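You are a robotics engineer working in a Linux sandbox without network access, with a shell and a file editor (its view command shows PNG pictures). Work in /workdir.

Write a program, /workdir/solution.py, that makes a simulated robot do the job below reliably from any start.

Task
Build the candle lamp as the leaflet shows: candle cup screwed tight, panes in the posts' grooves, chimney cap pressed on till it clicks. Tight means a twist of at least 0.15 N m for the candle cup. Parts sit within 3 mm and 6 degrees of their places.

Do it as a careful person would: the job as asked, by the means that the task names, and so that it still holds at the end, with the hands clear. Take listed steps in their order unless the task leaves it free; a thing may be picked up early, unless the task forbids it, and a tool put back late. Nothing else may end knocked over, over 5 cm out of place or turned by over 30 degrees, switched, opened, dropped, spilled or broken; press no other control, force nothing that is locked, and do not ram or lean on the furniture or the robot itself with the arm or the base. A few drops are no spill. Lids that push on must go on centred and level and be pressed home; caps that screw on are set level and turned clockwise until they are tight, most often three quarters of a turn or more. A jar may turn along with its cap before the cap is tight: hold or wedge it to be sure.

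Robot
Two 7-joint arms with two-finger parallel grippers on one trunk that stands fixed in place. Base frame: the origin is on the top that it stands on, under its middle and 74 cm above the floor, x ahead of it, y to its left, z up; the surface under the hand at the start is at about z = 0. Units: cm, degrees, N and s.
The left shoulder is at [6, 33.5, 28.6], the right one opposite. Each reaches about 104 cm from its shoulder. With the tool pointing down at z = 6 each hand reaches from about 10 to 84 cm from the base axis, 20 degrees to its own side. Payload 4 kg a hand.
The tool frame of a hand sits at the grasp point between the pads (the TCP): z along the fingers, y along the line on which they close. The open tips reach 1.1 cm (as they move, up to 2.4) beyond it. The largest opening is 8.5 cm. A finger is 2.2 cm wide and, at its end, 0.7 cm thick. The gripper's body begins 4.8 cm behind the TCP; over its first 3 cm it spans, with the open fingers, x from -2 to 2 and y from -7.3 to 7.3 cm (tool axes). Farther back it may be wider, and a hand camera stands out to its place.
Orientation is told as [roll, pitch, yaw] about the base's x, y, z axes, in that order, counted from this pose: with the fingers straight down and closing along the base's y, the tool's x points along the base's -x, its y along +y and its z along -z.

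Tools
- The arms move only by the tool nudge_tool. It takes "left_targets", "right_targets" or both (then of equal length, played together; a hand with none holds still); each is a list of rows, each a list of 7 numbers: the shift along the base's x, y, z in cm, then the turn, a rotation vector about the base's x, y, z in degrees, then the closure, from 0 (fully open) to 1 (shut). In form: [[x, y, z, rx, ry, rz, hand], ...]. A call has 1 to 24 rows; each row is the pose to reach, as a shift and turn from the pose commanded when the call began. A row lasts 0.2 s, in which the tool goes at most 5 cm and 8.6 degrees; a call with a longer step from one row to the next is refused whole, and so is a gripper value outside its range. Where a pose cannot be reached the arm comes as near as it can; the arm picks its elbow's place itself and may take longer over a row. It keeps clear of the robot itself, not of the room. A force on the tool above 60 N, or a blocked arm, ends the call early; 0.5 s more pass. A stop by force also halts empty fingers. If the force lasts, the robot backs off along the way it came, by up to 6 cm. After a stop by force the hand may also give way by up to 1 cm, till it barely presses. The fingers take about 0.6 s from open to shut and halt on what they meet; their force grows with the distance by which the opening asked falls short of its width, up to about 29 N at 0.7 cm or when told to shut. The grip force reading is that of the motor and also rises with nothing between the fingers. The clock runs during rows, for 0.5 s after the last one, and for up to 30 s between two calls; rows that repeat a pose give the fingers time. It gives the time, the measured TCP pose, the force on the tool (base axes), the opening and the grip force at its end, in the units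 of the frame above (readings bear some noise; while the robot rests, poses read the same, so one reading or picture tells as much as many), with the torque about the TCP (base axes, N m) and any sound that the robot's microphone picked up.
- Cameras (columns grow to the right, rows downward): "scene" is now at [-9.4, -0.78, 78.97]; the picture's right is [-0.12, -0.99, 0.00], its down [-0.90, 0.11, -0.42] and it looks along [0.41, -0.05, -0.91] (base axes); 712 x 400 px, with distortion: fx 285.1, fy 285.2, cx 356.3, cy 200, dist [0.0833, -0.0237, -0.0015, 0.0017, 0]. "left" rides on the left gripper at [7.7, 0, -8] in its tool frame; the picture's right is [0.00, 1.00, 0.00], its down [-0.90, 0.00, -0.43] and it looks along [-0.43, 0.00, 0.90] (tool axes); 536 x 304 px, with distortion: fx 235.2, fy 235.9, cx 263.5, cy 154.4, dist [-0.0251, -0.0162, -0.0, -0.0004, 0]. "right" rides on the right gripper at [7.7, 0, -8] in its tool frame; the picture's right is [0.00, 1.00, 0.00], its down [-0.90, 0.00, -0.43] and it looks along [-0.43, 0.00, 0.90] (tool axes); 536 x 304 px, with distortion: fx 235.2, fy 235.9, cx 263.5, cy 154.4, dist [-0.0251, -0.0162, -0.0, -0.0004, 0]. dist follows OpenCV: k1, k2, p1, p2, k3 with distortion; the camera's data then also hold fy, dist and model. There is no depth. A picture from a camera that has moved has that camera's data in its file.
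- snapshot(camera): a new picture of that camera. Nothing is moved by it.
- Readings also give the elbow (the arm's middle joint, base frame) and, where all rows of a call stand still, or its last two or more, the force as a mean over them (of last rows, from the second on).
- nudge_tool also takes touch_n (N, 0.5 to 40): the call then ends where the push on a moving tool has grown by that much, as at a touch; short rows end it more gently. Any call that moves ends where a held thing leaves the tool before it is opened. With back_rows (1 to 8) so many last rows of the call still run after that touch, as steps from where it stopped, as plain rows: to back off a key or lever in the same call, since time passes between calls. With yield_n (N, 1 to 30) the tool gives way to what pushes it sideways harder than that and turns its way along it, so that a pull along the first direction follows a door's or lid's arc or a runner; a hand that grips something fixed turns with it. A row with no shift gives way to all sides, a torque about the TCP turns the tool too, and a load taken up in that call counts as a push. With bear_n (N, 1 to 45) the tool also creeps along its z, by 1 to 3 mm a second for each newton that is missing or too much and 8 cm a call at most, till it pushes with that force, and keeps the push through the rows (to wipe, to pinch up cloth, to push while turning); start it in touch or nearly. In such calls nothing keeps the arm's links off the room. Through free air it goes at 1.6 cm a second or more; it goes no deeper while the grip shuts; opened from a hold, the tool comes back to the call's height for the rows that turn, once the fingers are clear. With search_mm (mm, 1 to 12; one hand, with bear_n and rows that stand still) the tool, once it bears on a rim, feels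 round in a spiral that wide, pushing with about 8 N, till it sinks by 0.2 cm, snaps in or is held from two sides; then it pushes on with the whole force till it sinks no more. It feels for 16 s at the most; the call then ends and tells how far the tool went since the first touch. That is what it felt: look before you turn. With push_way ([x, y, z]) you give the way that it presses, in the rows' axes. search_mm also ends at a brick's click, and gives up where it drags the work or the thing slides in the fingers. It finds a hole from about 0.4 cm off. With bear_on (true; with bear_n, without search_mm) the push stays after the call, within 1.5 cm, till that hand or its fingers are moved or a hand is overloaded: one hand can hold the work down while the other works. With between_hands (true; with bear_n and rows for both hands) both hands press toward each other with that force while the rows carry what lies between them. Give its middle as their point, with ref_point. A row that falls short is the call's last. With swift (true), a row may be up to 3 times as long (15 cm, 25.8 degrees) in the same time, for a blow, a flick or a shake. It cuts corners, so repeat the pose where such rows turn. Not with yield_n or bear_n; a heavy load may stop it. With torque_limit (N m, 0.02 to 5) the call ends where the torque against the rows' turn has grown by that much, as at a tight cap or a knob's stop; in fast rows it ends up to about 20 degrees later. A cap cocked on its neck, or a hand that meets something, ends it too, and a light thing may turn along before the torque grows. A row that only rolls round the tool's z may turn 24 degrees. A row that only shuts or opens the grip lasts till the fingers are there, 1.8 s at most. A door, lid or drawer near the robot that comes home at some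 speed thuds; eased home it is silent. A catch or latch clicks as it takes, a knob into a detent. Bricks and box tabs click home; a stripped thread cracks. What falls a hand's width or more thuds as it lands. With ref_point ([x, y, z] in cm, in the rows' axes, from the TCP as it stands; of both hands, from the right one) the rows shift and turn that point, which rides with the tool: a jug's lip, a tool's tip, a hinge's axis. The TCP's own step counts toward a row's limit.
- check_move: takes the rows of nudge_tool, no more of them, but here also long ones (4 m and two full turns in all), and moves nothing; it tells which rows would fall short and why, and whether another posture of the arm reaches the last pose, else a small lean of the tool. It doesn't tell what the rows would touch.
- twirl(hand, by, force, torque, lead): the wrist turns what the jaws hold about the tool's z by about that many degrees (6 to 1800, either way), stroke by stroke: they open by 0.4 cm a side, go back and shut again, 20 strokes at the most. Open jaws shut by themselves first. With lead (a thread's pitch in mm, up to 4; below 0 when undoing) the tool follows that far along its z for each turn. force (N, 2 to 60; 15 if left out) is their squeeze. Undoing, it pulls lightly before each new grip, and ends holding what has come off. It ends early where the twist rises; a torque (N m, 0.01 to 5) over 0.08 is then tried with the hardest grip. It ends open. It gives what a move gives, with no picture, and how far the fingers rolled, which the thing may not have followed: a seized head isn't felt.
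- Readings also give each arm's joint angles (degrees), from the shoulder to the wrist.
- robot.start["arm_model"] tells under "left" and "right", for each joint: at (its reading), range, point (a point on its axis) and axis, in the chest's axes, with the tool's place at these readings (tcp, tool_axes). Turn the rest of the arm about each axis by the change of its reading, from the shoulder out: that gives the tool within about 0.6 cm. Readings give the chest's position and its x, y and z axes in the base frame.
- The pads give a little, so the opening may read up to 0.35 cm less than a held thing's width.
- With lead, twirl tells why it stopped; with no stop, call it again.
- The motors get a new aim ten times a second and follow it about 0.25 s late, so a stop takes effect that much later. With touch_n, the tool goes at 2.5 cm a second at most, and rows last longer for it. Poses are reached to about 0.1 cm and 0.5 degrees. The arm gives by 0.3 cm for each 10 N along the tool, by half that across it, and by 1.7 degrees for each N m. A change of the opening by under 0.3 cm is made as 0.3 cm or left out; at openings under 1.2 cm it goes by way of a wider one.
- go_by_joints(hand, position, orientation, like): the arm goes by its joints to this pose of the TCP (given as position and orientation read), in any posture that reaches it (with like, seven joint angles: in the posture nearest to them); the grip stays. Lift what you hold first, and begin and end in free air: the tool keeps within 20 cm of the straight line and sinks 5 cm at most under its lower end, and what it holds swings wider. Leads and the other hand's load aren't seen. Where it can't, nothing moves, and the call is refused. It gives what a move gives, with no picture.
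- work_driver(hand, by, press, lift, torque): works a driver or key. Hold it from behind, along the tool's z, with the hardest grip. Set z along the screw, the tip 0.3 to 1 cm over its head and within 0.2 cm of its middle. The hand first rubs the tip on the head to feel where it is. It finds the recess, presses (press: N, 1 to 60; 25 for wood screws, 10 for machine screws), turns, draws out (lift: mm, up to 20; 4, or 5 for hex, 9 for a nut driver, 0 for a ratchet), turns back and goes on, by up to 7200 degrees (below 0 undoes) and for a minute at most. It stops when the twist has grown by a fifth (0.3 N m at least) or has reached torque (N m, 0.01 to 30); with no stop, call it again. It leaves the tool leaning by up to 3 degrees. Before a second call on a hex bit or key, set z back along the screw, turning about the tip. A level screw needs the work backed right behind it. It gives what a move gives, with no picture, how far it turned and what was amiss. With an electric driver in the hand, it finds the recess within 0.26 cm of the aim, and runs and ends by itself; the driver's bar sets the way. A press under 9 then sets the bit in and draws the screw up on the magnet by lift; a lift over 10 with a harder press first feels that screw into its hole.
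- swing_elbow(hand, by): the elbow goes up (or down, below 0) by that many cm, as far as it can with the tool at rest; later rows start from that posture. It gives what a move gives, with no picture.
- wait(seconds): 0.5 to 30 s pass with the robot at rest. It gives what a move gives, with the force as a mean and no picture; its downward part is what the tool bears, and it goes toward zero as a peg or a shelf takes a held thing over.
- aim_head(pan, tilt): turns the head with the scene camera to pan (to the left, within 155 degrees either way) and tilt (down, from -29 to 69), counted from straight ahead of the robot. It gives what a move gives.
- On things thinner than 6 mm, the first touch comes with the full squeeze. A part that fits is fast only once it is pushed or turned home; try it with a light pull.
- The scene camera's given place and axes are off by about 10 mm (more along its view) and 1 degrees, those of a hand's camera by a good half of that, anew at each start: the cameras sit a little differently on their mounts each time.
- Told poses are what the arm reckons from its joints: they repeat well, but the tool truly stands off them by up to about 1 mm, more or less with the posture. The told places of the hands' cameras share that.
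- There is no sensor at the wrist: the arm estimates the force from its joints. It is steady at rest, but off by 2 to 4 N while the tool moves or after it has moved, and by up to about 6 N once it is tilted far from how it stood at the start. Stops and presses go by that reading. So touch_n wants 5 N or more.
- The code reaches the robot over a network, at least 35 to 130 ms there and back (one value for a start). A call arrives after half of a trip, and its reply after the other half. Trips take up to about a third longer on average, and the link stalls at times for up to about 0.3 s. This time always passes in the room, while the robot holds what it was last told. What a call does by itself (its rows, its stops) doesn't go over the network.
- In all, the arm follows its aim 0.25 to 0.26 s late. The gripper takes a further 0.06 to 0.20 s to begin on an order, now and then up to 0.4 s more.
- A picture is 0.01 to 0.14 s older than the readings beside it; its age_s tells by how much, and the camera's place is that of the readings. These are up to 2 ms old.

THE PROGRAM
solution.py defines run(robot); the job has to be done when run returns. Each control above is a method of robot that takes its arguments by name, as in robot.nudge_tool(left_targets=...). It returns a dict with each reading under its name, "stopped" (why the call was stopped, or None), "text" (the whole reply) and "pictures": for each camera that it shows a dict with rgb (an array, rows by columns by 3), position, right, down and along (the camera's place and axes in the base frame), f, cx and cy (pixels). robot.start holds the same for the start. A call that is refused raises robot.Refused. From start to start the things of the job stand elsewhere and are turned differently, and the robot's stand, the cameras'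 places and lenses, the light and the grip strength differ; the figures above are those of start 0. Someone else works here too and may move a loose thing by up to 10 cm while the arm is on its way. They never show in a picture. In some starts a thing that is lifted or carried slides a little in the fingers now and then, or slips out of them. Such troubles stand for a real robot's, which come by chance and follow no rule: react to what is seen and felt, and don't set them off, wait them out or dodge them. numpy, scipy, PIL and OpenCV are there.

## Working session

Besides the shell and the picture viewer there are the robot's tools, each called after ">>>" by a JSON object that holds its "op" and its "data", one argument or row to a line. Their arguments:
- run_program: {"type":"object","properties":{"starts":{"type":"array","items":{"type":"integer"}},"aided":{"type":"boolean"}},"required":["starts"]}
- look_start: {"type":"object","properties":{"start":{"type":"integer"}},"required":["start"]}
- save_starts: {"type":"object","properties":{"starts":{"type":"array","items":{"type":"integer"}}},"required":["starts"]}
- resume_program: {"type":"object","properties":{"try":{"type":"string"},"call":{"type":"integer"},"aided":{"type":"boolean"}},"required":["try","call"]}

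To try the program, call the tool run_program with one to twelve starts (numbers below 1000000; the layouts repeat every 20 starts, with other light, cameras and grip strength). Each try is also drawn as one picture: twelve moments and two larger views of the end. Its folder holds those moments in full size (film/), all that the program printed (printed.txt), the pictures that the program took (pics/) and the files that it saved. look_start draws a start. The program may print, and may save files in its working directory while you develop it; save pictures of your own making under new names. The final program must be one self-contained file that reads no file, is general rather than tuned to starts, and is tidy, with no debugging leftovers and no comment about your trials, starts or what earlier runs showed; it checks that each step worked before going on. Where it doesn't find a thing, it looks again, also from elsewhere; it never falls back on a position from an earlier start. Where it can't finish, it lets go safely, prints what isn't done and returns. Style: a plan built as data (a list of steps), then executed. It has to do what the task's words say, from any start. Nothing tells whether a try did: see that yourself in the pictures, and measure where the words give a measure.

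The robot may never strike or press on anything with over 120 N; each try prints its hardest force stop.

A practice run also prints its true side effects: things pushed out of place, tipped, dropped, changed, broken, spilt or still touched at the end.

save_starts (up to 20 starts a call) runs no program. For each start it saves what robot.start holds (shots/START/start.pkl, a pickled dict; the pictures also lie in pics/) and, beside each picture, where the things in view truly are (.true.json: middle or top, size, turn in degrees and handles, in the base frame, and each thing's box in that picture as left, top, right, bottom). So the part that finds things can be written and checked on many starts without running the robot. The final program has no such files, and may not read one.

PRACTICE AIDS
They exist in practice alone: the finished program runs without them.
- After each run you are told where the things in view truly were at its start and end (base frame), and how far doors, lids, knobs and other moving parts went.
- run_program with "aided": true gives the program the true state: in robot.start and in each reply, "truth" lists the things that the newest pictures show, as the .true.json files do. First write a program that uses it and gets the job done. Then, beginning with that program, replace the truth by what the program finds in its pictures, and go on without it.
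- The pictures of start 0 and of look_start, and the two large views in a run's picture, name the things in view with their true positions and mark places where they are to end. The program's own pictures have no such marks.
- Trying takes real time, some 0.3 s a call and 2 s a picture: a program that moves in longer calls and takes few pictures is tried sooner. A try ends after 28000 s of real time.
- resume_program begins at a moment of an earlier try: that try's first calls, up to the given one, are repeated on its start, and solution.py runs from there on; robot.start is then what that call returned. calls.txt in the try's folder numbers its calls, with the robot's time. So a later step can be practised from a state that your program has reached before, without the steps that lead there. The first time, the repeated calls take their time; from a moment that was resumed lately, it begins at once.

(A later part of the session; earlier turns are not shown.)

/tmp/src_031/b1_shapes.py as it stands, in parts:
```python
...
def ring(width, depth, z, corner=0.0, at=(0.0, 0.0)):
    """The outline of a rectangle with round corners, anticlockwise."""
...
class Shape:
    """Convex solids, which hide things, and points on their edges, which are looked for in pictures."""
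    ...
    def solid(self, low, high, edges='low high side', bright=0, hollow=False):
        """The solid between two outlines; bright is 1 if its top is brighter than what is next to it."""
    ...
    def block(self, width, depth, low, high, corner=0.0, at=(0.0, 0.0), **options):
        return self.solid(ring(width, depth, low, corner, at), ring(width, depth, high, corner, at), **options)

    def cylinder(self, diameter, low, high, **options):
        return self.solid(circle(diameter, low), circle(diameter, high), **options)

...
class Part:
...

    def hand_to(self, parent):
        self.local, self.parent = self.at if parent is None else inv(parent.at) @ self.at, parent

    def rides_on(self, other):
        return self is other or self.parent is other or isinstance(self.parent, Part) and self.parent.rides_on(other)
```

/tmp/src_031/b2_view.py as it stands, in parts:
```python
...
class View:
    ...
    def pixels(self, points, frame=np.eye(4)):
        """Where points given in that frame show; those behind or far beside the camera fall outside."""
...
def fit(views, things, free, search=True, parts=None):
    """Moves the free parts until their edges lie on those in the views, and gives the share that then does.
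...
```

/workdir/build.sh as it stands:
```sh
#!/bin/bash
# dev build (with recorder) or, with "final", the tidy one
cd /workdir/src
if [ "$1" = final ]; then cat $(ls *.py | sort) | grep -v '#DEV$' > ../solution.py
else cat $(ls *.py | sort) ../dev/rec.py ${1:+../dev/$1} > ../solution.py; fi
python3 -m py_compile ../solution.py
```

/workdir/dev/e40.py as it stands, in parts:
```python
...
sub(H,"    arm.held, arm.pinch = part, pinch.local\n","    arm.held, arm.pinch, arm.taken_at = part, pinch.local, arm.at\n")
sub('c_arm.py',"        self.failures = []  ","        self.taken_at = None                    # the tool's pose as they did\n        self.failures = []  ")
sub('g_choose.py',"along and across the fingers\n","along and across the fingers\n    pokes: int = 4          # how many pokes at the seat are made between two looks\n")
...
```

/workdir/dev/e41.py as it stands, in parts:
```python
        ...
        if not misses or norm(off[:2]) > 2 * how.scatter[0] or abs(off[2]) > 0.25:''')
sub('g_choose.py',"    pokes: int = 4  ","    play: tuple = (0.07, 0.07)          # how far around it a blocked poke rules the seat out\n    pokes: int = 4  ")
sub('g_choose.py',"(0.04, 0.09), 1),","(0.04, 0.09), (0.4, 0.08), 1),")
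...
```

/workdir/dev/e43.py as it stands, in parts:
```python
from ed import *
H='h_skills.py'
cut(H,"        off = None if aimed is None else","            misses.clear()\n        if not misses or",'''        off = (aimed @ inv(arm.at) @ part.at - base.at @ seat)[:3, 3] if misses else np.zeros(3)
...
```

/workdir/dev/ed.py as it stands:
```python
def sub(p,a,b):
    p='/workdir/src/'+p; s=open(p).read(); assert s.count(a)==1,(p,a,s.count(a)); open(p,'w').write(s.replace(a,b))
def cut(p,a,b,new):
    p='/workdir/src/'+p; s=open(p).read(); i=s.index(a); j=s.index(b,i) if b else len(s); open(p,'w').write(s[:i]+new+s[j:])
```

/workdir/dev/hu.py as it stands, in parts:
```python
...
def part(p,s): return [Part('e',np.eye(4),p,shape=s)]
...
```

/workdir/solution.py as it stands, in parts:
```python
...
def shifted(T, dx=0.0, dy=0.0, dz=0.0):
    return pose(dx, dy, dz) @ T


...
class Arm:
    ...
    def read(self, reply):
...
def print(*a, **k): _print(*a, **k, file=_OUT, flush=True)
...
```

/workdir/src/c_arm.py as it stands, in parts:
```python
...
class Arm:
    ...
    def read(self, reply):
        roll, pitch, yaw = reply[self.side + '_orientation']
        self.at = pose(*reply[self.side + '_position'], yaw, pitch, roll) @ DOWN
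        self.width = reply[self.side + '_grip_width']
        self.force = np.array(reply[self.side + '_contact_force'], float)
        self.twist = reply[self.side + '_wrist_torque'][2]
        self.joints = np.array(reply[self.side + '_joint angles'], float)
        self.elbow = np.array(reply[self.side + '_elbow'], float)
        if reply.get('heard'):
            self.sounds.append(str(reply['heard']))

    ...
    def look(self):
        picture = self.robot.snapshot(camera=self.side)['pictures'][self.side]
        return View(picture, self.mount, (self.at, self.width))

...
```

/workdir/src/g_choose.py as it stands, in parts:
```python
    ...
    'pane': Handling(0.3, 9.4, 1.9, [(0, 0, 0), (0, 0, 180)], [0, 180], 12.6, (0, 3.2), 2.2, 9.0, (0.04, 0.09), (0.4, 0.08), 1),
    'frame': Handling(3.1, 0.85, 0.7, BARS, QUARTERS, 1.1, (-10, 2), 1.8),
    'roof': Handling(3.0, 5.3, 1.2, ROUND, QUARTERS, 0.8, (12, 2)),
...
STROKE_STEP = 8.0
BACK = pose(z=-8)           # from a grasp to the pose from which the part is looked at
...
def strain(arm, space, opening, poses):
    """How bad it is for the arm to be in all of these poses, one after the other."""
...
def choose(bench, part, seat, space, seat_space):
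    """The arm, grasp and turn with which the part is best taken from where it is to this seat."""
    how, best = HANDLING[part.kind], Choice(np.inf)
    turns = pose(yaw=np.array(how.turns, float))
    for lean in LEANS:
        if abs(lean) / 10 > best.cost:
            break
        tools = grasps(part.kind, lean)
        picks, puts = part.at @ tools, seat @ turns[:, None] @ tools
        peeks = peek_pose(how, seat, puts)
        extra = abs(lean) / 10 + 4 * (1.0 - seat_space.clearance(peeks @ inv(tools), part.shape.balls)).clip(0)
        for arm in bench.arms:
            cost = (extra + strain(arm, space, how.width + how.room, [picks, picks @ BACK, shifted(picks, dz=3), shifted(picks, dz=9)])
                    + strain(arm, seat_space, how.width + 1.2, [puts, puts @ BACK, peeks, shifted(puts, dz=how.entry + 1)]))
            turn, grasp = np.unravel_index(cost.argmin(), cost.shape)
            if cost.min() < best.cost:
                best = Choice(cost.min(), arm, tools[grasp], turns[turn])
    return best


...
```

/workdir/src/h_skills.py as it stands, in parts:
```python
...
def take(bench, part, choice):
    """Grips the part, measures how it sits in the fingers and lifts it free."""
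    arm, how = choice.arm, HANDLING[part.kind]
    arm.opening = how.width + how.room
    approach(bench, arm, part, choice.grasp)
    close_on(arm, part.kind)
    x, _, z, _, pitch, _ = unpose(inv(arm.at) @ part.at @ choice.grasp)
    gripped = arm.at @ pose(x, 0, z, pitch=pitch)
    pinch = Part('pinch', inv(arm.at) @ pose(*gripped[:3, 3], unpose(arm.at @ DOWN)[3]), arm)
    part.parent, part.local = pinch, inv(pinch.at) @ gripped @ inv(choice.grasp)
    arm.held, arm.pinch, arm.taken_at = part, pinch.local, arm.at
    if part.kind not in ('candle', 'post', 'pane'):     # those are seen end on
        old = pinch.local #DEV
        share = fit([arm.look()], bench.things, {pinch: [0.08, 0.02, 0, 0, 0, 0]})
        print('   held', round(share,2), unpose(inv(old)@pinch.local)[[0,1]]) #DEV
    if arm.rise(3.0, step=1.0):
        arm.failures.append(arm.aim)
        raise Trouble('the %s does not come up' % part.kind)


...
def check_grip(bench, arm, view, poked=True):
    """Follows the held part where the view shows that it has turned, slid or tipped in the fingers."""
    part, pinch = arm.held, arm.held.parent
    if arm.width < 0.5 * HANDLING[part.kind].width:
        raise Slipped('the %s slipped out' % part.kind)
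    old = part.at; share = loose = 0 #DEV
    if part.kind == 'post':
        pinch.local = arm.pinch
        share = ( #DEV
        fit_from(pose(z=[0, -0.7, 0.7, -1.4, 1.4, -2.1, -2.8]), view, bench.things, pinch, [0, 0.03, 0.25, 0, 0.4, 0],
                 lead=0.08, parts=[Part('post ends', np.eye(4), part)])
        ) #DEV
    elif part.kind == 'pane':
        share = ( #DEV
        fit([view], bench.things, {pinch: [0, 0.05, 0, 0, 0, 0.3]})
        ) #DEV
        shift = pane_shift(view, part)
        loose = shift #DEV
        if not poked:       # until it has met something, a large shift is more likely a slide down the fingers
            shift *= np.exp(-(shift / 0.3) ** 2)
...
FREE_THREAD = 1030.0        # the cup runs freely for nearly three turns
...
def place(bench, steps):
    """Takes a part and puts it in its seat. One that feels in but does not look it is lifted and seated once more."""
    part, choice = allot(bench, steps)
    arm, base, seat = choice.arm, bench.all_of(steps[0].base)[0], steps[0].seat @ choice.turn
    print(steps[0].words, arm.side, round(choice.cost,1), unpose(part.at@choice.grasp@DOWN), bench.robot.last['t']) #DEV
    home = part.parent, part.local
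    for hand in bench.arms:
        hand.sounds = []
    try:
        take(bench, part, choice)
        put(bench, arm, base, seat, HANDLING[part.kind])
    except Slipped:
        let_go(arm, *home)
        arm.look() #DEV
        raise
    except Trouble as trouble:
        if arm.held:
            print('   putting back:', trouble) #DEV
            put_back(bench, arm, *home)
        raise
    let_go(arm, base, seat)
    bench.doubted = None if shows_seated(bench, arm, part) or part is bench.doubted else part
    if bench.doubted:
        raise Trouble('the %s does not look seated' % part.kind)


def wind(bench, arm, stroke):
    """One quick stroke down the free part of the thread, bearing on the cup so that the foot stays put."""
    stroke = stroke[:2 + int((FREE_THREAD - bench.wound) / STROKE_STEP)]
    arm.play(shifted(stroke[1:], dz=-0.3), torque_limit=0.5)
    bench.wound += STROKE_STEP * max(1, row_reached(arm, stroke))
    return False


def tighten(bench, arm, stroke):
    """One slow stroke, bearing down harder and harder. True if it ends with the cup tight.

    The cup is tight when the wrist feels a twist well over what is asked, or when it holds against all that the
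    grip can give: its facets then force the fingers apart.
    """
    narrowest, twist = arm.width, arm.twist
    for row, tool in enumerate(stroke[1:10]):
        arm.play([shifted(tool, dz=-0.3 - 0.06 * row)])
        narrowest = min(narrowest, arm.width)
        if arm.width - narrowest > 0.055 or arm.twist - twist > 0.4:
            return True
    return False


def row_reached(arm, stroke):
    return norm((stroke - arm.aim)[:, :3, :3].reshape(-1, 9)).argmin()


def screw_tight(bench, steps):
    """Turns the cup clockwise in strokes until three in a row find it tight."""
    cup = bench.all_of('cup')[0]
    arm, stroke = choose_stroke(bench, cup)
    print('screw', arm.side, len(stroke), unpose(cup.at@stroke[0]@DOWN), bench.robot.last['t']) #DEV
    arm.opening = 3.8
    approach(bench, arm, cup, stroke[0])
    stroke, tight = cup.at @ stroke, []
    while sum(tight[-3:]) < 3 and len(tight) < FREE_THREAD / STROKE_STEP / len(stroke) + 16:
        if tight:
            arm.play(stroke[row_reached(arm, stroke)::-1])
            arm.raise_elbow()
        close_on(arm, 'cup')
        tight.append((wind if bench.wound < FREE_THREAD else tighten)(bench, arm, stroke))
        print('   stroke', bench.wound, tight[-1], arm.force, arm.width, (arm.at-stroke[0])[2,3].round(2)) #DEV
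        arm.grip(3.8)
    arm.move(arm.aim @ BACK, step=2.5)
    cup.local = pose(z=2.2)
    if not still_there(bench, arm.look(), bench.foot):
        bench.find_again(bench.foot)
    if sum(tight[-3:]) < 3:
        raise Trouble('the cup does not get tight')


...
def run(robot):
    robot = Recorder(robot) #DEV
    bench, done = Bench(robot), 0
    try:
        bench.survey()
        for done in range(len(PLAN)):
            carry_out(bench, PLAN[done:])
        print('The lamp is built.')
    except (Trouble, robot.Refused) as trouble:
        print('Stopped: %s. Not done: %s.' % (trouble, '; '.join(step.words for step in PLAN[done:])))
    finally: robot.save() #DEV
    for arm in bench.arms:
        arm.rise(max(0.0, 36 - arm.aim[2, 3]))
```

```bash
cd /workdir && cat src/e_find.py
```

```text
# ---------------------------------------------------------------- finding the parts

TONES = {       # the least and the most brightness, redness and yellowness, against the table's
    'wood': ((-0.35, 0.085, 0.19), (0.8, 0.25, 0.45)),
    'rack': ((-1.3, 0.05, -0.1), (0.22, 0.8, 1.5)),
    'brass': ((-1.3, -0.2, 0.4), (1.3, 0.25, 1.3)),
    'gleam': ((0.5, -0.4, -0.1), (1.5, 0.12, 1.3)),
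    'white': ((0.32, -0.3, -0.2), (1.5, 0.0, 0.12)),
    'grey': ((-1.1, -0.2, -0.35), (0.35, -0.035, 0.0)),
    'table': ((-1.1, -0.045, -0.1), (0.42, 0.055, 0.13)),
}
LOOKS = {       # tones, the height at which they are looked for, outline there, symmetry
    'foot': (['wood'], 2.0, ring(11.4, 11.4, 0), 90),
    'frame': (['wood'], 1.2, ring(11.4, 11.4, 0), 90),
    'post rack': (['rack'], 2.4, ring(19, 7.5, 0), 180),
    'pane rack': (['rack'], 2.8, ring(20, 9, 0), 180),
    'roof': (['grey'], 1.0, ring(12.4, 12.4, 0), 90),
    'candle': (['white'], 4.3, circle(2.0, 0), 0),
    'cap': (['brass', 'gleam'], 1.3, circle(4.4, 0), 0),
    'dish': (['brass', 'gleam'], 0.7, circle(4.5, 0), 0),
    'cup': (['brass', 'gleam'], 2.6, circle(2.7, 0), 0),
}


def likeness(tones, names):
    """From 0 to 1: how much each pixel has one of these tones."""
    soft = np.array([0.15, 0.03, 0.05], np.float32)
    return np.max([np.clip(np.minimum(tones - TONES[name][0], TONES[name][1] - tones) / soft + 0.5, 0, 1).prod(-1)
                   for name in names], 0).astype(np.float32)


def measure_table(views):
    """Tells each camera the colour that the table has in its pictures."""
    for mount in {view.mount for view in views}:
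        samples = []
        for view in views:
            if view.mount is mount:
                image, seen = view.from_above(view.rgb.astype(np.float32), 0, view.covered_by([]))
                samples.append(image[seen & (MAP_X > 2) & (MAP_X < 45)])
        samples = np.vstack(samples)
        hues = tones_of(samples, np.median(samples, 0))[:, 1:] / [0.02, 0.04]
        close = norm(hues[::len(hues) // 100 + 1, None] - hues) < 1
        mount.table = np.median(samples[close[close.sum(1).argmax()]], 0)


def tone_map(views, names, z, things=()):
    """For each map cell: how much it has these tones at this height, and how many views show it."""
    total, count = np.zeros(MAP_X.shape, np.float32), np.zeros(MAP_X.shape, np.float32)
    for view in views:
        image, seen = view.from_above(likeness(view.tones, names), z, view.covered_by(list(things)))
        total, count = total + image * seen, count + seen
    return total / (count + 0.2), count


def stencil(outline, yaw, middle):
    """A filter that gives the mean within an outline less that around it; its middle has a weight of its own."""
    size = int((norm(outline).max() + 1.5) / CELL)
    grid = np.stack(np.meshgrid(*[np.arange(-size, size + 1) * CELL] * 2, indexing='ij'), -1)
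    outline = carry(pose(yaw=yaw), outline)[:, :2]
    way = unit(np.roll(outline, -1, 0) - outline)
    beyond = ((grid[..., None, :] - outline) * np.c_[way[:, 1], -way[:, 0]]).sum(-1).max(-1)
    within = np.where(beyond < -3.3, middle, 1.0) * (beyond < -0.1)
    around = (beyond > 0.3) & (beyond < 1.4)
    return (within / within.clip(0).sum() - 0.7 * around / around.sum()).astype(np.float32)


def candidates(views, kind, things, region, count=4, level=0.0):
    """The spots in the region at which the tones best suit such a part standing at this level, with their merits."""
    names, z, outline, symmetry = LOOKS[kind]
    tones = tone_map(views, names, level + z, things)[0]
    yaws = np.arange(0, symmetry, 7.5) if symmetry else [0.0]
    middle = {'foot': 5.0, 'frame': -3.0}.get(kind, 1.0)
    merits = np.array([cv2.filter2D(tones, -1, stencil(outline, yaw, middle)) for yaw in yaws]) * region
    for _ in range(count):
        k, i, j = np.unravel_index(merits.argmax(), merits.shape)
        if merits[k, i, j] > 0.25:
            yield pose(MAP_X[i, j], MAP_Y[i, j], 0, yaws[k]), float(merits[k, i, j])
        merits[:, np.hypot(MAP_X - MAP_X[i, j], MAP_Y - MAP_Y[i, j]) < norm(outline).min() + 1] = 0


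def on_table(kind, doubt):
    """How unsure the pose of a part is that stands on the table."""
    return [doubt, doubt, 0, 10 * doubt if LOOKS[kind][3] else 0, 0, 0]


def relocate(views, part, others, group, region, doubt=0.4):
    """Puts the part, with the group that it carries, where the views show it standing. False if they do not."""
    best, found, old = 0.25, None, part.local
    symmetry = LOOKS[part.kind][3]
    rival, lead = {'dish': ('cap', -0.1), 'cap': ('dish', 0.1)}.get(part.kind, (None, 0))
    top = ([part] + [thing for kind in ('frame', 'roof') for thing in group if thing.kind == kind])[-1]
    spots = list(candidates(views, top.kind, others, region, level=top.at[2, 3]))
    for where, merit in spots + [(old, 0.5)] * (part.kind == 'foot' and len(group) > 1):
        if merit ** 0.5 < best:
            continue
        turned = wrap(unpose(where)[3] - unpose(old)[3], symmetry or 360)
        part.local = pose(*where[:3, 3], unpose(old)[3] + turned)
        share = fit(views, others + group, {part: on_table(part.kind, doubt)})
        if share * merit ** 0.5 > best:
            double = Part(rival, where)
            if not rival or share > fit(views, others + [double], {double: on_table(rival, doubt)}) + lead:
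                best, found = share * merit ** 0.5, part.local
                print('  found',part.kind,found[:2,3],round(merit,2),round(share,2)) #DEV
    part.local = old if found is None else found
    return found is not None


def find(views, kind, things, region, doubt=0.4):
    """The part of this kind that stands in the region, followed by what it holds; empty if there is none."""
    part = Part(kind, np.eye(4))
    held, places = RACKED.get(kind, (None, []))
    group = [part] + [Part(held, place, part) for place in places]
    return group if relocate(views, part, things, group, region, doubt) else []


def turn_post(views, things, post):
    """Turns a post so that its grooves lie where the views so far show a dark line. True if that changed it."""
    lines = np.stack(np.broadcast_arrays(0.91, np.linspace(-0.7, 0.7, 15)[:, None], np.arange(3.0, 12.1)), -1)
    for quarter, dips in enumerate(post.dips):
        points = carry(post.at @ pose(yaw=90 * quarter), lines)
        for view in views:
            sight = unit((inv(post.at @ pose(0, 0, 8, 90 * quarter)) @ view.at)[:2, 3])
            seen = view.sees(points[2::5].reshape(-1, 3), things).reshape(3, -1).all(0)
            if sight[0] > 0.5 and seen.sum() >= 3:
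                grey = np.log(view.colours(view.pixels(points)).sum(-1).clip(0) + 20)[:, seen]
                banks = np.minimum(np.maximum.accumulate(grey, 0), np.maximum.accumulate(grey[::-1], 0)[::-1])
                dips.append(np.median((banks - grey)[4:11].max(0)))
    darkness = np.array([np.mean(np.minimum(dips + [0.15], 0.4)) for dips in post.dips])
    print('   grooves', darkness, [len(d) for d in post.dips]) #DEV
    quarters = (darkness + np.roll(darkness, -1)).argmax()
    post.local, post.dips = post.local @ pose(yaw=90 * quarters), post.dips[quarters:] + post.dips[:quarters]
    return quarters != 0


def calibrate(views, plates):
    """Finds how the hands' cameras truly sit, from the corners of square plates that many views show."""
    sightings = []
    for plate in plates:
        corners = plate.shape.corners[0]
        for view in views:
            copy = Part(plate.kind, plate.at)
            if view.sees(carry(plate.at, corners), []).mean() > 0.7:
                if fit([view], [copy], {copy: [1.0, 1.0, 0.8, 3, 0, 0]}) > 0.55:
                    sightings.append((view, plate, corners, view.pixels(corners, copy.at)))
    mounts = list({view.mount: None for view in views})
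    first = [plate.local for plate in plates]

    def misses(x):
        for k, mount in enumerate(mounts):
            mount.local = pose(*x[6 * k:6 * k + 6])
        for plate, start, (dx, dy, yaw) in zip(plates, first, x[6 * len(mounts):].reshape(-1, 3)):
            plate.local = start @ pose(dx, dy, 0, yaw)
        return np.concatenate([(view.pixels(corners, plate.at) - uv).ravel() for view, plate, corners, uv in sightings]
                              + [x[:6 * len(mounts)] * 2, x * 0.01])

    misses(least_squares(misses, np.zeros(6 * len(mounts) + 3 * len(plates)), loss='soft_l1').x)


def solid_cells(cells):
    """These cells of the map without specks and slivers."""
    return cv2.morphologyEx(cells.astype(np.uint8), cv2.MORPH_OPEN, np.ones((4, 4))) > 0


def clutter_heights(views, things):
    """A height map, on the safe side, of all that is on the table besides these things."""
    table, count = tone_map(views, ['table'], 0.5, things)
    explained = cv2.dilate(heights_of(things).astype(np.float32), np.ones((9, 9))) > 0
    explained |= (cv2.dilate(body_heights().astype(np.float32), np.ones((9, 9))) > 0) | (MAP_X < 0)
    busy = (table < 0.2) & ~explained
    white = solid_cells(busy) & (MAP_X > 25) & (tone_map(views, ['white'], 0.5, things)[0] > 0.3)
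    labels, stats = cv2.connectedComponentsWithStats(white.astype(np.uint8))[1:3]
    paper = ((labels > 0) & (stats[labels, cv2.CC_STAT_AREA] * CELL ** 2 > 30)).astype(np.uint8)
    leaflets = np.maximum.accumulate(cv2.morphologyEx(paper, cv2.MORPH_CLOSE, np.ones((1, 17))) > 0, 0)
    heights = np.minimum(3.0 * CELL * np.cumsum(leaflets, 0), TALLEST) + 18.0 * solid_cells(busy & ~leaflets)
    return np.where((count == 0) & ~explained, TALLEST, heights)
```

```bash
cd /workdir && cp -r src /tmp/src_034 && ./build.sh final && wc -l solution.py && awk 'length>120 {print FILENAME": "FNR": "$0}' solution.py; grep -n 'DEV\|print(\|open(\|Recorder\|truth' solution.py; python3 -m pyflakes solution.py 2>&1 | head; python3 - <<'E'
import ast,re,collections
src=open('/workdir/solution.py').read(); t=ast.parse(src)
words=collections.Counter(re.findall(r'[A-Za-z_]\w*',src))
for n in ast.walk(t):
    if isinstance(n,(ast.FunctionDef,ast.ClassDef)) and words[n.name]<2: print('unused def',n.name)
    if isinstance(n,ast.FunctionDef):
        st=set(); ld=set()
        for m in ast.walk(n):
            if isinstance(m,ast.Name): (st if isinstance(m.ctx,ast.Store) else ld).add(m.id)
            if isinstance(m,ast.arg): st.add(m.arg)
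        u=st-ld-{'_','self'}
        if u: print(n.name,'unused',u)
for n in t.body:
    if isinstance(n,ast.Assign):
        for m in ast.walk(n.targets[0]):
            if isinstance(m,ast.Name) and words[m.id]<2: print('unused const',m.id)
attrs=collections.Counter(n.attr for n in ast.walk(t) if isinstance(n,ast.Attribute) and isinstance(n.ctx,ast.Load))
for n in ast.walk(t):
    if isinstance(n,ast.Attribute) and isinstance(n.ctx,ast.Store) and not attrs[n.attr]: print('unused attr',n.attr)
E
```

```text
1551 solution.py
solution.py: 171:             'dish': dish, 'cup': cup, 'candle': Shape().cylinder(2.0, 0, 4.52), 'pane': Shape().block(7.1, 0.3, 0, 11.3),
solution.py: 203:         hand.solid(ring(2.4, 1.5, tip - 3.9, at=(0, s * (y + 0.7))), ring(2.4, 0.9, tip + 0.1, at=(0, s * (y + 0.4))), '')
solution.py: 275:                     cv2.fillConvexPoly(mask, cv2.convexHull(np.rint(self.pixels(corners, thing.at)).astype(np.int32)), 1)
solution.py: 1024:     'pane': Handling(0.3, 9.4, 1.9, [(0, 0, 0), (0, 0, 180)], [0, 180], 12.6, (0, 3.2), 2.2, 9.0, (0.04, 0.09), (0.4, 0.08), 1),
solution.py: 1081:             cost = (extra + strain(arm, space, how.width + how.room, [picks, picks @ BACK, shifted(picks, dz=3), shifted(picks, dz=9)])
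solution.py: 1082:                     + strain(arm, seat_space, how.width + 1.2, [puts, puts @ BACK, peeks, shifted(puts, dz=how.entry + 1)]))
solution.py: 1407:     loose = [part for part in parts if part is bench.doubted] or [part for part in parts if not part.rides_on(bench.foot)]
solution.py: 1410:     under = [thing for thing in bench.things if thing.rides_on(bench.foot) and thing.kind in ('foot', 'dish', base.kind)]
1547:        print('The lamp is built.')
1549:        print('Stopped: %s. Not done: %s.' % (trouble, '; '.join(step.words for step in PLAN[done:])))
python3.13: No module named pyflakes
take unused {'share'}
tighten unused {'bench'}
screw_tight unused {'steps'}
press_home unused {'steps'}
unused def run
unused def hand_to
unused attr force
```

```bash
cd /workdir/dev && cat > e44.py <<'E'
from ed import *
H='h_skills.py'
sub(H,"        share = fit([arm.look()], bench.things, {pinch: [0.08, 0.02, 0, 0, 0, 0]})\n","        share = ( #DEV\n        fit([arm.look()], bench.things, {pinch: [0.08, 0.02, 0, 0, 0, 0]})\n        ) #DEV\n")
cut('b1_shapes.py',"    def hand_to(","    def rides_on","")
sub('c_arm.py',"_contact_force'], float)\n","_contact_force'], float) #DEV\n")
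sub('b1_shapes.py',"""            'dish': dish, 'cup': cup, 'candle': Shape().cylinder(2.0, 0, 4.52), 'pane': Shape().block(7.1, 0.3, 0, 11.3),
""","""            'dish': dish, 'cup': cup, 'candle': Shape().cylinder(2.0, 0, 4.52),
            'pane': Shape().block(7.1, 0.3, 0, 11.3),
""")
sub('b2_view.py',"""        hand.solid(ring(2.4, 1.5, tip - 3.9, at=(0, s * (y + 0.7))), ring(2.4, 0.9, tip + 0.1, at=(0, s * (y + 0.4))), '')
""","""        hand.solid(ring(2.4, 1.5, tip - 3.9, at=(0, s * (y + 0.7))),
                   ring(2.4, 0.9, tip + 0.1, at=(0, s * (y + 0.4))), '')
""")
sub('b2_view.py',"""                    cv2.fillConvexPoly(mask, cv2.convexHull(np.rint(self.pixels(corners, thing.at)).astype(np.int32)), 1)
""","""                    outline = cv2.convexHull(np.rint(self.pixels(corners, thing.at)).astype(np.int32))
                    cv2.fillConvexPoly(mask, outline, 1)
""")
sub('g_choose.py',"""12.6, (0, 3.2), 2.2, 9.0, (0.04, 0.09), (0.4, 0.08), 1),""","""12.6, (0, 3.2),
                     room=2.2, catch=9.0, scatter=(0.04, 0.09), play=(0.4, 0.08), pokes=1),""")
sub('g_choose.py',"(-10, 2), 1.8),","(-10, 2), room=1.8),")
cut('g_choose.py',"        for arm in bench.arms:\n            cost = (extra","            turn, grasp =","""        taking = [picks, picks @ BACK, shifted(picks, dz=3), shifted(picks, dz=9)]
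        putting = [puts, puts @ BACK, peeks, shifted(puts, dz=how.entry + 1)]
        for arm in bench.arms:
            cost = (extra + strain(arm, space, how.width + how.room, taking)
                    + strain(arm, seat_space, how.width + 1.2, putting))
""")
sub(H,"""    loose = [part for part in parts if part is bench.doubted] or [part for part in parts if not part.rides_on(bench.foot)]
""","""    loose = [bench.doubted] if bench.doubted in parts else [part for part in parts if not part.rides_on(bench.foot)]
""")
sub(H,"""    under = [thing for thing in bench.things if thing.rides_on(bench.foot) and thing.kind in ('foot', 'dish', base.kind)]
""","""    under = [thing for thing in bench.things
             if thing.rides_on(bench.foot) and thing.kind in ('foot', 'dish', base.kind)]
""")
sub(H,"""    except Trouble as trouble:
        if arm.held:
            print('   putting back:', trouble) #DEV""","""    except (Trouble, bench.robot.Refused):
        if arm.held:
            print('   putting back:', sys.exc_info()[1]) #DEV""")
sub(H,"""        except Trouble as trouble:
            print('   retry:', trouble) #DEV""","""        except Trouble:
            print('   retry:', sys.exc_info()[1]) #DEV""")
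sub(H,"def wind(bench, arm, stroke):","def wind(bench, arm, stroke):")
sub(H,"""    bench.wound += STROKE_STEP * max(1, row_reached(arm, stroke))
    return False
""","""    bench.wound += STROKE_STEP * max(1, row_reached(arm, stroke))
""")
sub(H,"def tighten(bench, arm, stroke):","def tighten(arm, stroke):")
sub(H,"""        tight.append((wind if bench.wound < FREE_THREAD else tighten)(bench, arm, stroke))
""","""        if bench.wound < FREE_THREAD:
            wind(bench, arm, stroke)
            tight.append(False)
        else:
            tight.append(tighten(arm, stroke))
""")
E
python3 e44.py && cd .. && ./build.sh final && awk 'length>120 {print FILENAME": "FNR": "$0}' solution.py; sed -n '/taking and placing/,$p' solution.py
```

```text
# ---------------------------------------------------------------- taking and placing

ON_PEG = 12.1       # a pane that is blocked higher than this over its seat stands on a post's peg, not on its shoulder


def root_of(part):
    return root_of(part.parent) if isinstance(part.parent, Part) else part


def still_there(bench, view, part, least=0.36):
    """Refines the pose of a part that stands on the table. False if the view should show it there and does not."""
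    old = part.local
    if sum(len(view.visible_edges(thing, bench.things)) for thing in bench.things if thing.rides_on(part)) < 8:
        return True
    turns = [0, -11, 11, -22, 22, -33, 33, 45] if part is bench.foot and least > 0.3 else [0]
    share = fit_from(pose(yaw=turns), view, bench.things, part, on_table(part.kind, 0.35), enough=0.58)
    there = share > (0.2 if part is bench.just_found else least)
    part.local, bench.just_found = part.local if there else old, None
    return there


def approach(bench, arm, part, tool):
    """Brings the hand up to this pose in the part's frame, looking on the way whether the part is still there."""
    bench.go(arm, part.at @ tool @ BACK)
    view = arm.look()
    if not still_there(bench, view, root_of(part)):
        bench.find_again(root_of(part))
        raise Trouble('the %s has moved' % part.kind)
    if part.kind == 'post' and turn_post([view], bench.things, part):
        raise Trouble('the grooves face another way')
    arm.move(part.at @ tool, step=1.0, settle=1, touch_n=12)
    if norm((arm.at - part.at @ tool)[:3, 3]) > 0.4:
        arm.failures.append(part.at @ tool)
        arm.move(part.at @ tool @ BACK)
        raise Trouble('the hand does not get to the %s' % part.kind)


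def close_on(arm, kind):
    """Shuts the fingers; if they do not meet such a part, opens them again and draws back."""
    how, opening = HANDLING[kind], arm.opening
    arm.grip(0.0)
    if abs(arm.width - how.width) > min(0.4, how.width / 2):
        arm.grip(opening)
        arm.move(arm.aim @ BACK)
        raise Trouble('the fingers miss the %s' % kind)


def take(bench, part, choice):
    """Grips the part, measures how it sits in the fingers and lifts it free."""
    arm, how = choice.arm, HANDLING[part.kind]
    arm.opening = how.width + how.room
    approach(bench, arm, part, choice.grasp)
    close_on(arm, part.kind)
    x, _, z, _, pitch, _ = unpose(inv(arm.at) @ part.at @ choice.grasp)
    gripped = arm.at @ pose(x, 0, z, pitch=pitch)
    pinch = Part('pinch', inv(arm.at) @ pose(*gripped[:3, 3], unpose(arm.at @ DOWN)[3]), arm)
    part.parent, part.local = pinch, inv(pinch.at) @ gripped @ inv(choice.grasp)
    arm.held, arm.pinch, arm.taken_at = part, pinch.local, arm.at
    if part.kind not in ('candle', 'post', 'pane'):     # those are seen end on
        fit([arm.look()], bench.things, {pinch: [0.08, 0.02, 0, 0, 0, 0]})
    if arm.rise(3.0, step=1.0):
        arm.failures.append(arm.aim)
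        raise Trouble('the %s does not come up' % part.kind)


def pane_shift(view, pane):
    """How far along itself the lower end of a held pane lies from where it is thought to be; 0 if that is not clear.

    Seen from straight above, the pane is an amber line, which ends at its lower corner.
    """
    eye, shifts = (inv(pane.at) @ view.at)[0, 3], np.linspace(-2, 2, 201)
    x, y = np.meshgrid(np.sign(eye) * 3.5 + shifts, [-0.45, 0, 0.45])
    colours = view.colours(view.pixels(np.stack([x, y, 0 * x], -1), pane.at))
    beside, line, other_side = tones_of(colours, view.mount.table)[..., 1:].sum(-1)
    step = np.sign(shifts[70:-70] * eye) * np.exp(-(shifts[70:-70] / 0.35) ** 2)
    merit = np.convolve(line - (beside + other_side) / 2, step / step.clip(0).sum(), 'same') - 0.3 * np.abs(shifts)
    best = 30 + merit[30:-30].argmax()
    return shifts[best] if merit[best] > 0.3 and abs(eye) > 4.3 else 0.0


def check_grip(bench, arm, view, poked=True):
    """Follows the held part where the view shows that it has turned, slid or tipped in the fingers."""
    part, pinch = arm.held, arm.held.parent
    if arm.width < 0.5 * HANDLING[part.kind].width:
        raise Slipped('the %s slipped out' % part.kind)
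    if part.kind == 'post':
        pinch.local = arm.pinch
        fit_from(pose(z=[0, -0.7, 0.7, -1.4, 1.4, -2.1, -2.8]), view, bench.things, pinch, [0, 0.03, 0.25, 0, 0.4, 0],
                 lead=0.08, parts=[Part('post ends', np.eye(4), part)])
    elif part.kind == 'pane':
        fit([view], bench.things, {pinch: [0, 0.05, 0, 0, 0, 0.3]})
        shift = pane_shift(view, part)
        if not poked:       # until it has met something, a large shift is more likely a slide down the fingers
            shift *= np.exp(-(shift / 0.3) ** 2)
        pinch.local = pinch.local @ pose(pitch=np.degrees(shift * part.local[0, 0] / part.local[2, 3]))
    else:
        if part.kind == 'roof':
            fit([view], bench.things, {part: [0, 0, 0, 2.5, 0, 0]})
        firm = pinch.local
        share = fit([view], bench.things, {pinch: [0.02, 0.03, 0.03, 0.2, 0.1, 0.2]}, search=False)
        pinch.local = firm
        loose = fit_from(pose(z=[-0.4, -1.3, -2.2]), view, bench.things, pinch, [0.1, 0.03, 0.45, 1, 2, 1], lead=0.05)
        if loose < max(0.55, share + 0.12):
            pinch.local = firm


def posts_upright(bench, view):
    """False if the view shows a post on the foot leaning, as it does when a pane has missed its groove."""
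    for post in bench.all_of('post'):
        ends = Part('post ends', post.at)
        if post.parent is bench.foot and len(view.visible_edges(ends, bench.things)) > 60:
            fit_from(pose(pitch=[0, -3, -6, -3, 0, 0], roll=[0, 0, 0, 3, 3, 6]), view, bench.things, ends,
                     [0.03, 0.03, 0, 0.5, 0.7, 0.7], lead=0.08, parts=[ends])
            if tilt_of(ends.at) > 2.8:
                return False
    return True


def lower(arm, tool, low, step=0.13, touches=(6, 7, 9)):
    """Goes down the upright through the tool pose to this height over it. False if it meets something first.

    A touch may be a mere error of the force reading, so each is tried with one more small step.
    """
    for touch in touches:
        ended = arm.move(shifted(tool, dz=low), step=step, touch_n=touch)
        if ended != 'touch' or len(touches) == 1:
            return ended is None
        height = arm.at[2, 3] - tool[2, 3]
        arm.play([shifted(tool, dz=height - 0.15)])
        if arm.at[2, 3] - tool[2, 3] > height - 0.09:
            break
    return False


def poke(arm, tool, how, start):
    """Lowers the held part from this height toward the tool pose that seats it. Gives the height where it stops."""
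    climb = between(arm.aim, shifted(arm.aim, dz=max(0.0, tool[2, 3] + start - arm.aim[2, 3])), 1.5)
    arm.play(climb + climb[-1:] + between(climb[-1], shifted(tool, dz=start), 2.5))
    if how.entry < 5 or lower(arm, tool, how.entry - 1.7, touches=[6]) and lower(arm, tool, 1.8, 0.45):
        lower(arm, tool, -0.7)
    return arm.at[2, 3] - tool[2, 3]


def likeliest_spot(misses, how):
    """Where along and across the fingers the seat most likely is, given the spots and heights of blocked pokes.

    A seat may have a lead-in, on which a poke that nearly meets it ends a little lower. A pane that has met a
    post's peg is off along itself by more than its play.
    """
    spots = np.stack(np.meshgrid(*[np.linspace(-0.5, 0.5, 51)] * 2), -1).reshape(-1, 2)
    chance = (1 + norm(spots / how.scatter) ** 2) ** -2
    if misses:
        misses = np.array(misses)
        ways = spots[:, None] - misses[:, :2]
        rims = misses[:, 2] + np.array([0, 0.11])[:, None, None] * np.clip((0.18 - norm(ways)) / 0.09, 0, 1)
        uneven = rims - np.median(rims, -1, keepdims=True)
        on_peg = 1 - 0.9999 * (np.abs(ways[..., 0]) < 0.17)
        chance *= np.where(misses[:, 2] > ON_PEG, on_peg, 1 - 0.85 * np.exp(-norm(ways / how.play) ** 4)).prod(-1)
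        chance *= (0.1 + np.exp(-(uneven / 0.04) ** 2)).prod(-1).sum(0)
    return spots[cv2.GaussianBlur(chance.reshape(51, 51), (0, 0), 2.5).argmax()]


def feel_in(arm, tool, how, misses):
    """Pokes at, and then around, the tool pose that should seat the held part; yields whether it is down.

    misses gathers the poses in which pokes have ended. The part may have slid down in the fingers, so a poke is in
    if it ends clearly deeper than the seat's rim should be, or than another poke has ended.
    """
    bottom, axes = (inv(arm.at) @ arm.held.at)[:, 3], pose(yaw=unpose(tool @ DOWN)[3])[:2, :2]
    rim, start, aims, lags = how.entry, how.entry + how.peek[1], {}, [np.zeros(2)]

    def spot(at):
        return np.r_[((at - tool) @ bottom)[:2] @ axes, (at - tool)[2, 3]]

    while True:
        if aims and min(aims) < rim - how.catch:
            aim, start = aims.pop(min(aims)), rim + 0.5
        else:
            aim = likeliest_spot([spot(at) for at in misses], how) - np.mean(lags, 0)
        height = poke(arm, shifted(tool, *axes @ aim), how, start)
        misses.append(arm.at)
        lags.append(spot(arm.at)[:2] - aim)
        down = -0.55 < height < rim - how.catch
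        if down and height > rim - how.entry + 0.15 and arm.held.kind != 'pane':
            arm.rise(-0.5 - height, step=0.2, touch_n=11)
        yield down
        if not down:
            aims[height] = aim
        rim = max(rim, height)
        start = rim + min(how.entry, 1.2) + 0.2


def follow_slide(arm):
    """A pane that is blocked well above the posts' pegs or shoulders has slid down in the fingers by that much."""
    pinch, height = arm.held.parent, arm.held.at[2, 3] - 2.0
    slide = height - (12.6 if height > ON_PEG else 11.5)
    if slide > 0.25:
        pinch.local = inv(arm.at) @ shifted(pinch.at, dz=-slide)
    return slide > 0.25


def looks_down(bench, arm, base, seat):
    """Whether the picture agrees that the held part is in this seat on a base that has stayed in its place."""
    part, view, before = arm.held, arm.look(), base.local
    if not still_there(bench, view, base, 0.28) or norm((base.at - before)[:2, 3]) > 0.5:
        return False
    base.local = before
    if part.kind == 'post':
        check_grip(bench, arm, view)
        return (part.at - base.at @ seat)[2, 3] < 0.55
    return part.kind != 'pane' or base is not bench.foot or posts_upright(bench, view)


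def put(bench, arm, base, seat, how):
    """Carries the held part over this seat on the base and feels it in, looking again after every few pokes."""
    part, root, aimed, pokes, misses = arm.held, root_of(base), None, None, []

    def tool():
        return base.at @ seat @ inv(inv(arm.at) @ part.at)

    for poked in range(0, 28, how.pokes):
        bench.go(arm, peek_pose(how, base.at @ seat, tool()))
        view = arm.look()
        if not still_there(bench, view, root):
            bench.find_again(root)
            misses.clear()
            continue
        check_grip(bench, arm, view, aimed is not None)
        off = (aimed @ inv(arm.at) @ part.at - base.at @ seat)[:3, 3] if misses else np.zeros(3)
        along = off @ (base.at @ seat)[:3, 0]
        if abs(along) > 0.1 and (misses[-1] - aimed)[2, 3] > ON_PEG:        # a pane tips toward the peg that it meets
            seat = seat @ pose(-0.13 * np.sign(along))
        if poked == 16 or norm(off[:2]) > 0.25:
            misses.clear()
        if not misses or norm(off[:2]) > 2 * how.scatter[0] or abs(off[2]) > 0.25:
            aimed = tool()
            pokes = feel_in(arm, aimed, how, misses)
        if any(islice(pokes, how.pokes)) and (base is not root or looks_down(bench, arm, base, seat)):
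            return
        if part.kind == 'pane' and follow_slide(arm):
            misses.clear()
        arm.rise(tool()[2, 3] + how.entry + 2.5 - arm.aim[2, 3], step=1.5)
    arm.failures.append(tool())
    raise Trouble('the %s does not go in' % part.kind)


def let_go(arm, parent, local):
    """Opens the fingers on a part that now has this place, and draws back."""
    part, arm.held = arm.held, None
    part.parent, part.local = parent, local
    arm.grip(HANDLING[part.kind].width + 1.2)
    arm.move(arm.aim @ BACK, step=2.5)


def put_back(bench, arm, parent, local):
    """Returns the held part to where it came from, by feel and then by sight; failing that, sets it down below."""
    how = HANDLING[arm.held.kind]
    if parent is not None and parent.kind in RACKED:
        how = replace(how, entry=1.5, catch=0.5, scatter=(0.1, 0.06), play=(0.15, 0.07), pokes=4)
    with suppress(Trouble):
        bench.go(arm, shifted(arm.taken_at, dz=how.entry + 3))
        if parent is not None and not any(islice(feel_in(arm, arm.taken_at, how, []), 4)):
            arm.rise(3, step=1.5)
            put(bench, arm, parent, local, how)
    with suppress(Slipped):
        if arm.width > how.width / 2:
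            arm.rise(-arm.held.at[2, 3] - 0.3, step=0.3, touch_n=5)
    let_go(arm, parent, local)


def shows_seated(bench, arm, part):
    """Whether the hand's camera shows the part in its seat."""
    view, seat = arm.look(), part.local
    fit([view], bench.things, {bench.foot: on_table('foot', 0.2)})
    square = part.kind in ('frame', 'roof')
    share = fit([view], bench.things, {part: [0.15, 0.15, 0.4, 1.5, 3, 3] if square else [0.15] * 3 + [0, 1.5, 1.5]})
    off = inv(seat) @ part.local
    off[2, 3] = max(off[2, 3], 0.0)         # nothing can lie under its seat
    seated = share > 0.3 and norm(off[:3, 3]) < (0.35 if square else 0.6) and tilt_of(off) < (3 if square else 8)
    part.local = seat @ pose(*off[:2, 3], 0, unpose(off)[3]) if square and seated else seat
    return seated and (part.kind != 'pane' or posts_upright(bench, view))


# ---------------------------------------------------------------- the steps

FREE_THREAD = 1030.0        # the cup runs freely for nearly three turns


def allot(bench, steps):
    """The part and the choice of grasp for the first of these steps, such that the like steps after it stay easy."""
    parts = bench.all_of(steps[0].kind)
    loose = [bench.doubted] if bench.doubted in parts else [part for part in parts if not part.rides_on(bench.foot)]
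    like = [step for step in steps if step.kind == steps[0].kind and step.action is place][:len(loose)]
    base = bench.all_of(steps[0].base)[0]
    under = [thing for thing in bench.things
             if thing.rides_on(bench.foot) and thing.kind in ('foot', 'dish', base.kind)]
    spaces = [(bench.space([part] + under * (part is bench.doubted)), bench.space([part] + under)) for part in loose]
    choices = [[choose(bench, part, base.at @ step.seat, *both) for part, both in zip(loose, spaces)] for step in like]
    column = linear_sum_assignment([[choice.cost for choice in row] for row in choices])[1][0]
    return loose[column], choices[0][column]


def place(bench, steps):
    """Takes a part and puts it in its seat. One that feels in but does not look it is lifted and seated once more."""
    part, choice = allot(bench, steps)
    arm, base, seat = choice.arm, bench.all_of(steps[0].base)[0], steps[0].seat @ choice.turn
    home = part.parent, part.local
    for hand in bench.arms:
        hand.sounds = []
    try:
        take(bench, part, choice)
        put(bench, arm, base, seat, HANDLING[part.kind])
    except Slipped:
        let_go(arm, *home)
        raise
    except (Trouble, bench.robot.Refused):
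        if arm.held:
            put_back(bench, arm, *home)
        raise
    let_go(arm, base, seat)
    bench.doubted = None if shows_seated(bench, arm, part) or part is bench.doubted else part
    if bench.doubted:
        raise Trouble('the %s does not look seated' % part.kind)


def wind(bench, arm, stroke):
    """One quick stroke down the free part of the thread, bearing on the cup so that the foot stays put."""
    stroke = stroke[:2 + int((FREE_THREAD - bench.wound) / STROKE_STEP)]
    arm.play(shifted(stroke[1:], dz=-0.3), torque_limit=0.5)
    bench.wound += STROKE_STEP * max(1, row_reached(arm, stroke))


def tighten(arm, stroke):
    """One slow stroke, bearing down harder and harder. True if it ends with the cup tight.

    The cup is tight when the wrist feels a twist well over what is asked, or when it holds against all that the
    grip can give: its facets then force the fingers apart.
    """
    narrowest, twist = arm.width, arm.twist
    for row, tool in enumerate(stroke[1:10]):
        arm.play([shifted(tool, dz=-0.3 - 0.06 * row)])
        narrowest = min(narrowest, arm.width)
        if arm.width - narrowest > 0.055 or arm.twist - twist > 0.4:
            return True
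    return False


def row_reached(arm, stroke):
    return norm((stroke - arm.aim)[:, :3, :3].reshape(-1, 9)).argmin()


def screw_tight(bench, steps):
    """Turns the cup clockwise in strokes until three in a row find it tight."""
    cup = bench.all_of('cup')[0]
    arm, stroke = choose_stroke(bench, cup)
    arm.opening = 3.8
    approach(bench, arm, cup, stroke[0])
    stroke, tight = cup.at @ stroke, []
    while sum(tight[-3:]) < 3 and len(tight) < FREE_THREAD / STROKE_STEP / len(stroke) + 16:
        if tight:
            arm.play(stroke[row_reached(arm, stroke)::-1])
            arm.raise_elbow()
        close_on(arm, 'cup')
        if bench.wound < FREE_THREAD:
            wind(bench, arm, stroke)
            tight.append(False)
        else:
            tight.append(tighten(arm, stroke))
        arm.grip(3.8)
    arm.move(arm.aim @ BACK, step=2.5)
    cup.local = pose(z=2.2)
    if not still_there(bench, arm.look(), bench.foot):
        bench.find_again(bench.foot)
    if sum(tight[-3:]) < 3:
        raise Trouble('the cup does not get tight')


def press_home(bench, steps):
    """Presses on the cap with the shut finger tips, harder and harder, until it is heard to click."""
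    cap = bench.all_of('cap')[0]
    if bench.clicked():
        return
    arm, tool = choose_press(bench, cap)
    arm.opening = 0.0
    approach(bench, arm, cap, shifted(tool, dz=1.2))
    for push, step in ((10, 0.2), (18, 0.2), (26, 0.2), (34, 0.2), (40, 0.2), (40, 0.4)):
        if not bench.clicked():
            arm.move(shifted(cap.at @ tool, dz=-3.5), step=step, touch_n=push)
    arm.rise(7, step=2.5)
    if not bench.clicked():
        raise Trouble('the cap does not click')


# ---------------------------------------------------------------- the plan

@dataclass
class Step:
    words: str
    action: object
    kind: str                   # of the part
    base: str = None            # the kind of part that it goes on
    seat: np.ndarray = None     # its place on that


PLAN = [
    Step('drip dish over the stud', place, 'dish', 'foot', pose(z=2.0)),
    Step('candle cup on the stud', place, 'cup', 'foot', pose(z=2.5)),
    Step('candle cup screwed tight', screw_tight, 'cup'),
    Step('candle in the cup', place, 'candle', 'cup', pose(z=1.6)),
    *[Step('post %d in the foot' % (n + 1), place, 'post', 'foot', pose(*CORNERS[n], 0.9, 90 * n)) for n in range(4)],
    *[Step('pane %d in the grooves' % (n + 1), place, 'pane', 'foot', pose(yaw=90 * n) @ pose(0, -4.1, 2.0))
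      for n in range(4)],
    Step('top frame on the posts', place, 'frame', 'foot', pose(z=13.5)),
    Step('roof on the frame', place, 'roof', 'frame', pose(z=0.4)),
    Step('chimney cap on the roof', place, 'cap', 'roof', pose(z=5.6)),
    Step('chimney cap pressed till it clicks', press_home, 'cap'),
]


def carry_out(bench, steps):
    """Does the first of these steps, starting it over if it goes wrong."""
    for tries_left in range(6, -1, -1):
        try:
            return steps[0].action(bench, steps)
        except Trouble:
            if not tries_left:
                raise


def run(robot):
    bench, done = Bench(robot), 0
    try:
        bench.survey()
        for done in range(len(PLAN)):
            carry_out(bench, PLAN[done:])
        print('The lamp is built.')
    except (Trouble, robot.Refused) as trouble:
        print('Stopped: %s. Not done: %s.' % (trouble, '; '.join(step.words for step in PLAN[done:])))
    for arm in bench.arms:
        arm.rise(max(0.0, 36 - arm.aim[2, 3]))
```

```bash
cd /workdir/dev && cat > e45.py <<'E'
from ed import *
H='h_skills.py'
sub(H,"""        except Trouble:
            print('   retry:', sys.exc_info()[1]) #DEV
            if not tries_left:
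                raise
""","""        except Trouble as trouble:
            print('   retry:', trouble) #DEV
            if not tries_left:
                raise
            print('Starting over with "%s": %s.' % (steps[0].words, trouble))
""")
E
python3 e45.py && cd .. && ./build.sh final && cp solution.py /tmp/final_035.py && cp -r src /tmp/src_035 && tail -32 solution.py && ls runs | sed 's/.*start//' | sort -n | uniq | tail -5
```

```text
    *[Step('post %d in the foot' % (n + 1), place, 'post', 'foot', pose(*CORNERS[n], 0.9, 90 * n)) for n in range(4)],
    *[Step('pane %d in the grooves' % (n + 1), place, 'pane', 'foot', pose(yaw=90 * n) @ pose(0, -4.1, 2.0))
      for n in range(4)],
    Step('top frame on the posts', place, 'frame', 'foot', pose(z=13.5)),
    Step('roof on the frame', place, 'roof', 'frame', pose(z=0.4)),
    Step('chimney cap on the roof', place, 'cap', 'roof', pose(z=5.6)),
    Step('chimney cap pressed till it clicks', press_home, 'cap'),
]


def carry_out(bench, steps):
    """Does the first of these steps, starting it over if it goes wrong."""
    for tries_left in range(6, -1, -1):
        try:
            return steps[0].action(bench, steps)
        except Trouble as trouble:
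            if not tries_left:
                raise
            print('Starting over with "%s": %s.' % (steps[0].words, trouble))


def run(robot):
    bench, done = Bench(robot), 0
    try:
        bench.survey()
        for done in range(len(PLAN)):
            carry_out(bench, PLAN[done:])
        print('The lamp is built.')
    except (Trouble, robot.Refused) as trouble:
        print('Stopped: %s. Not done: %s.' % (trouble, '; '.join(step.words for step in PLAN[done:])))
    for arm in bench.arms:
        arm.rise(max(0.0, 36 - arm.aim[2, 3]))
75
76
77
78
79
```

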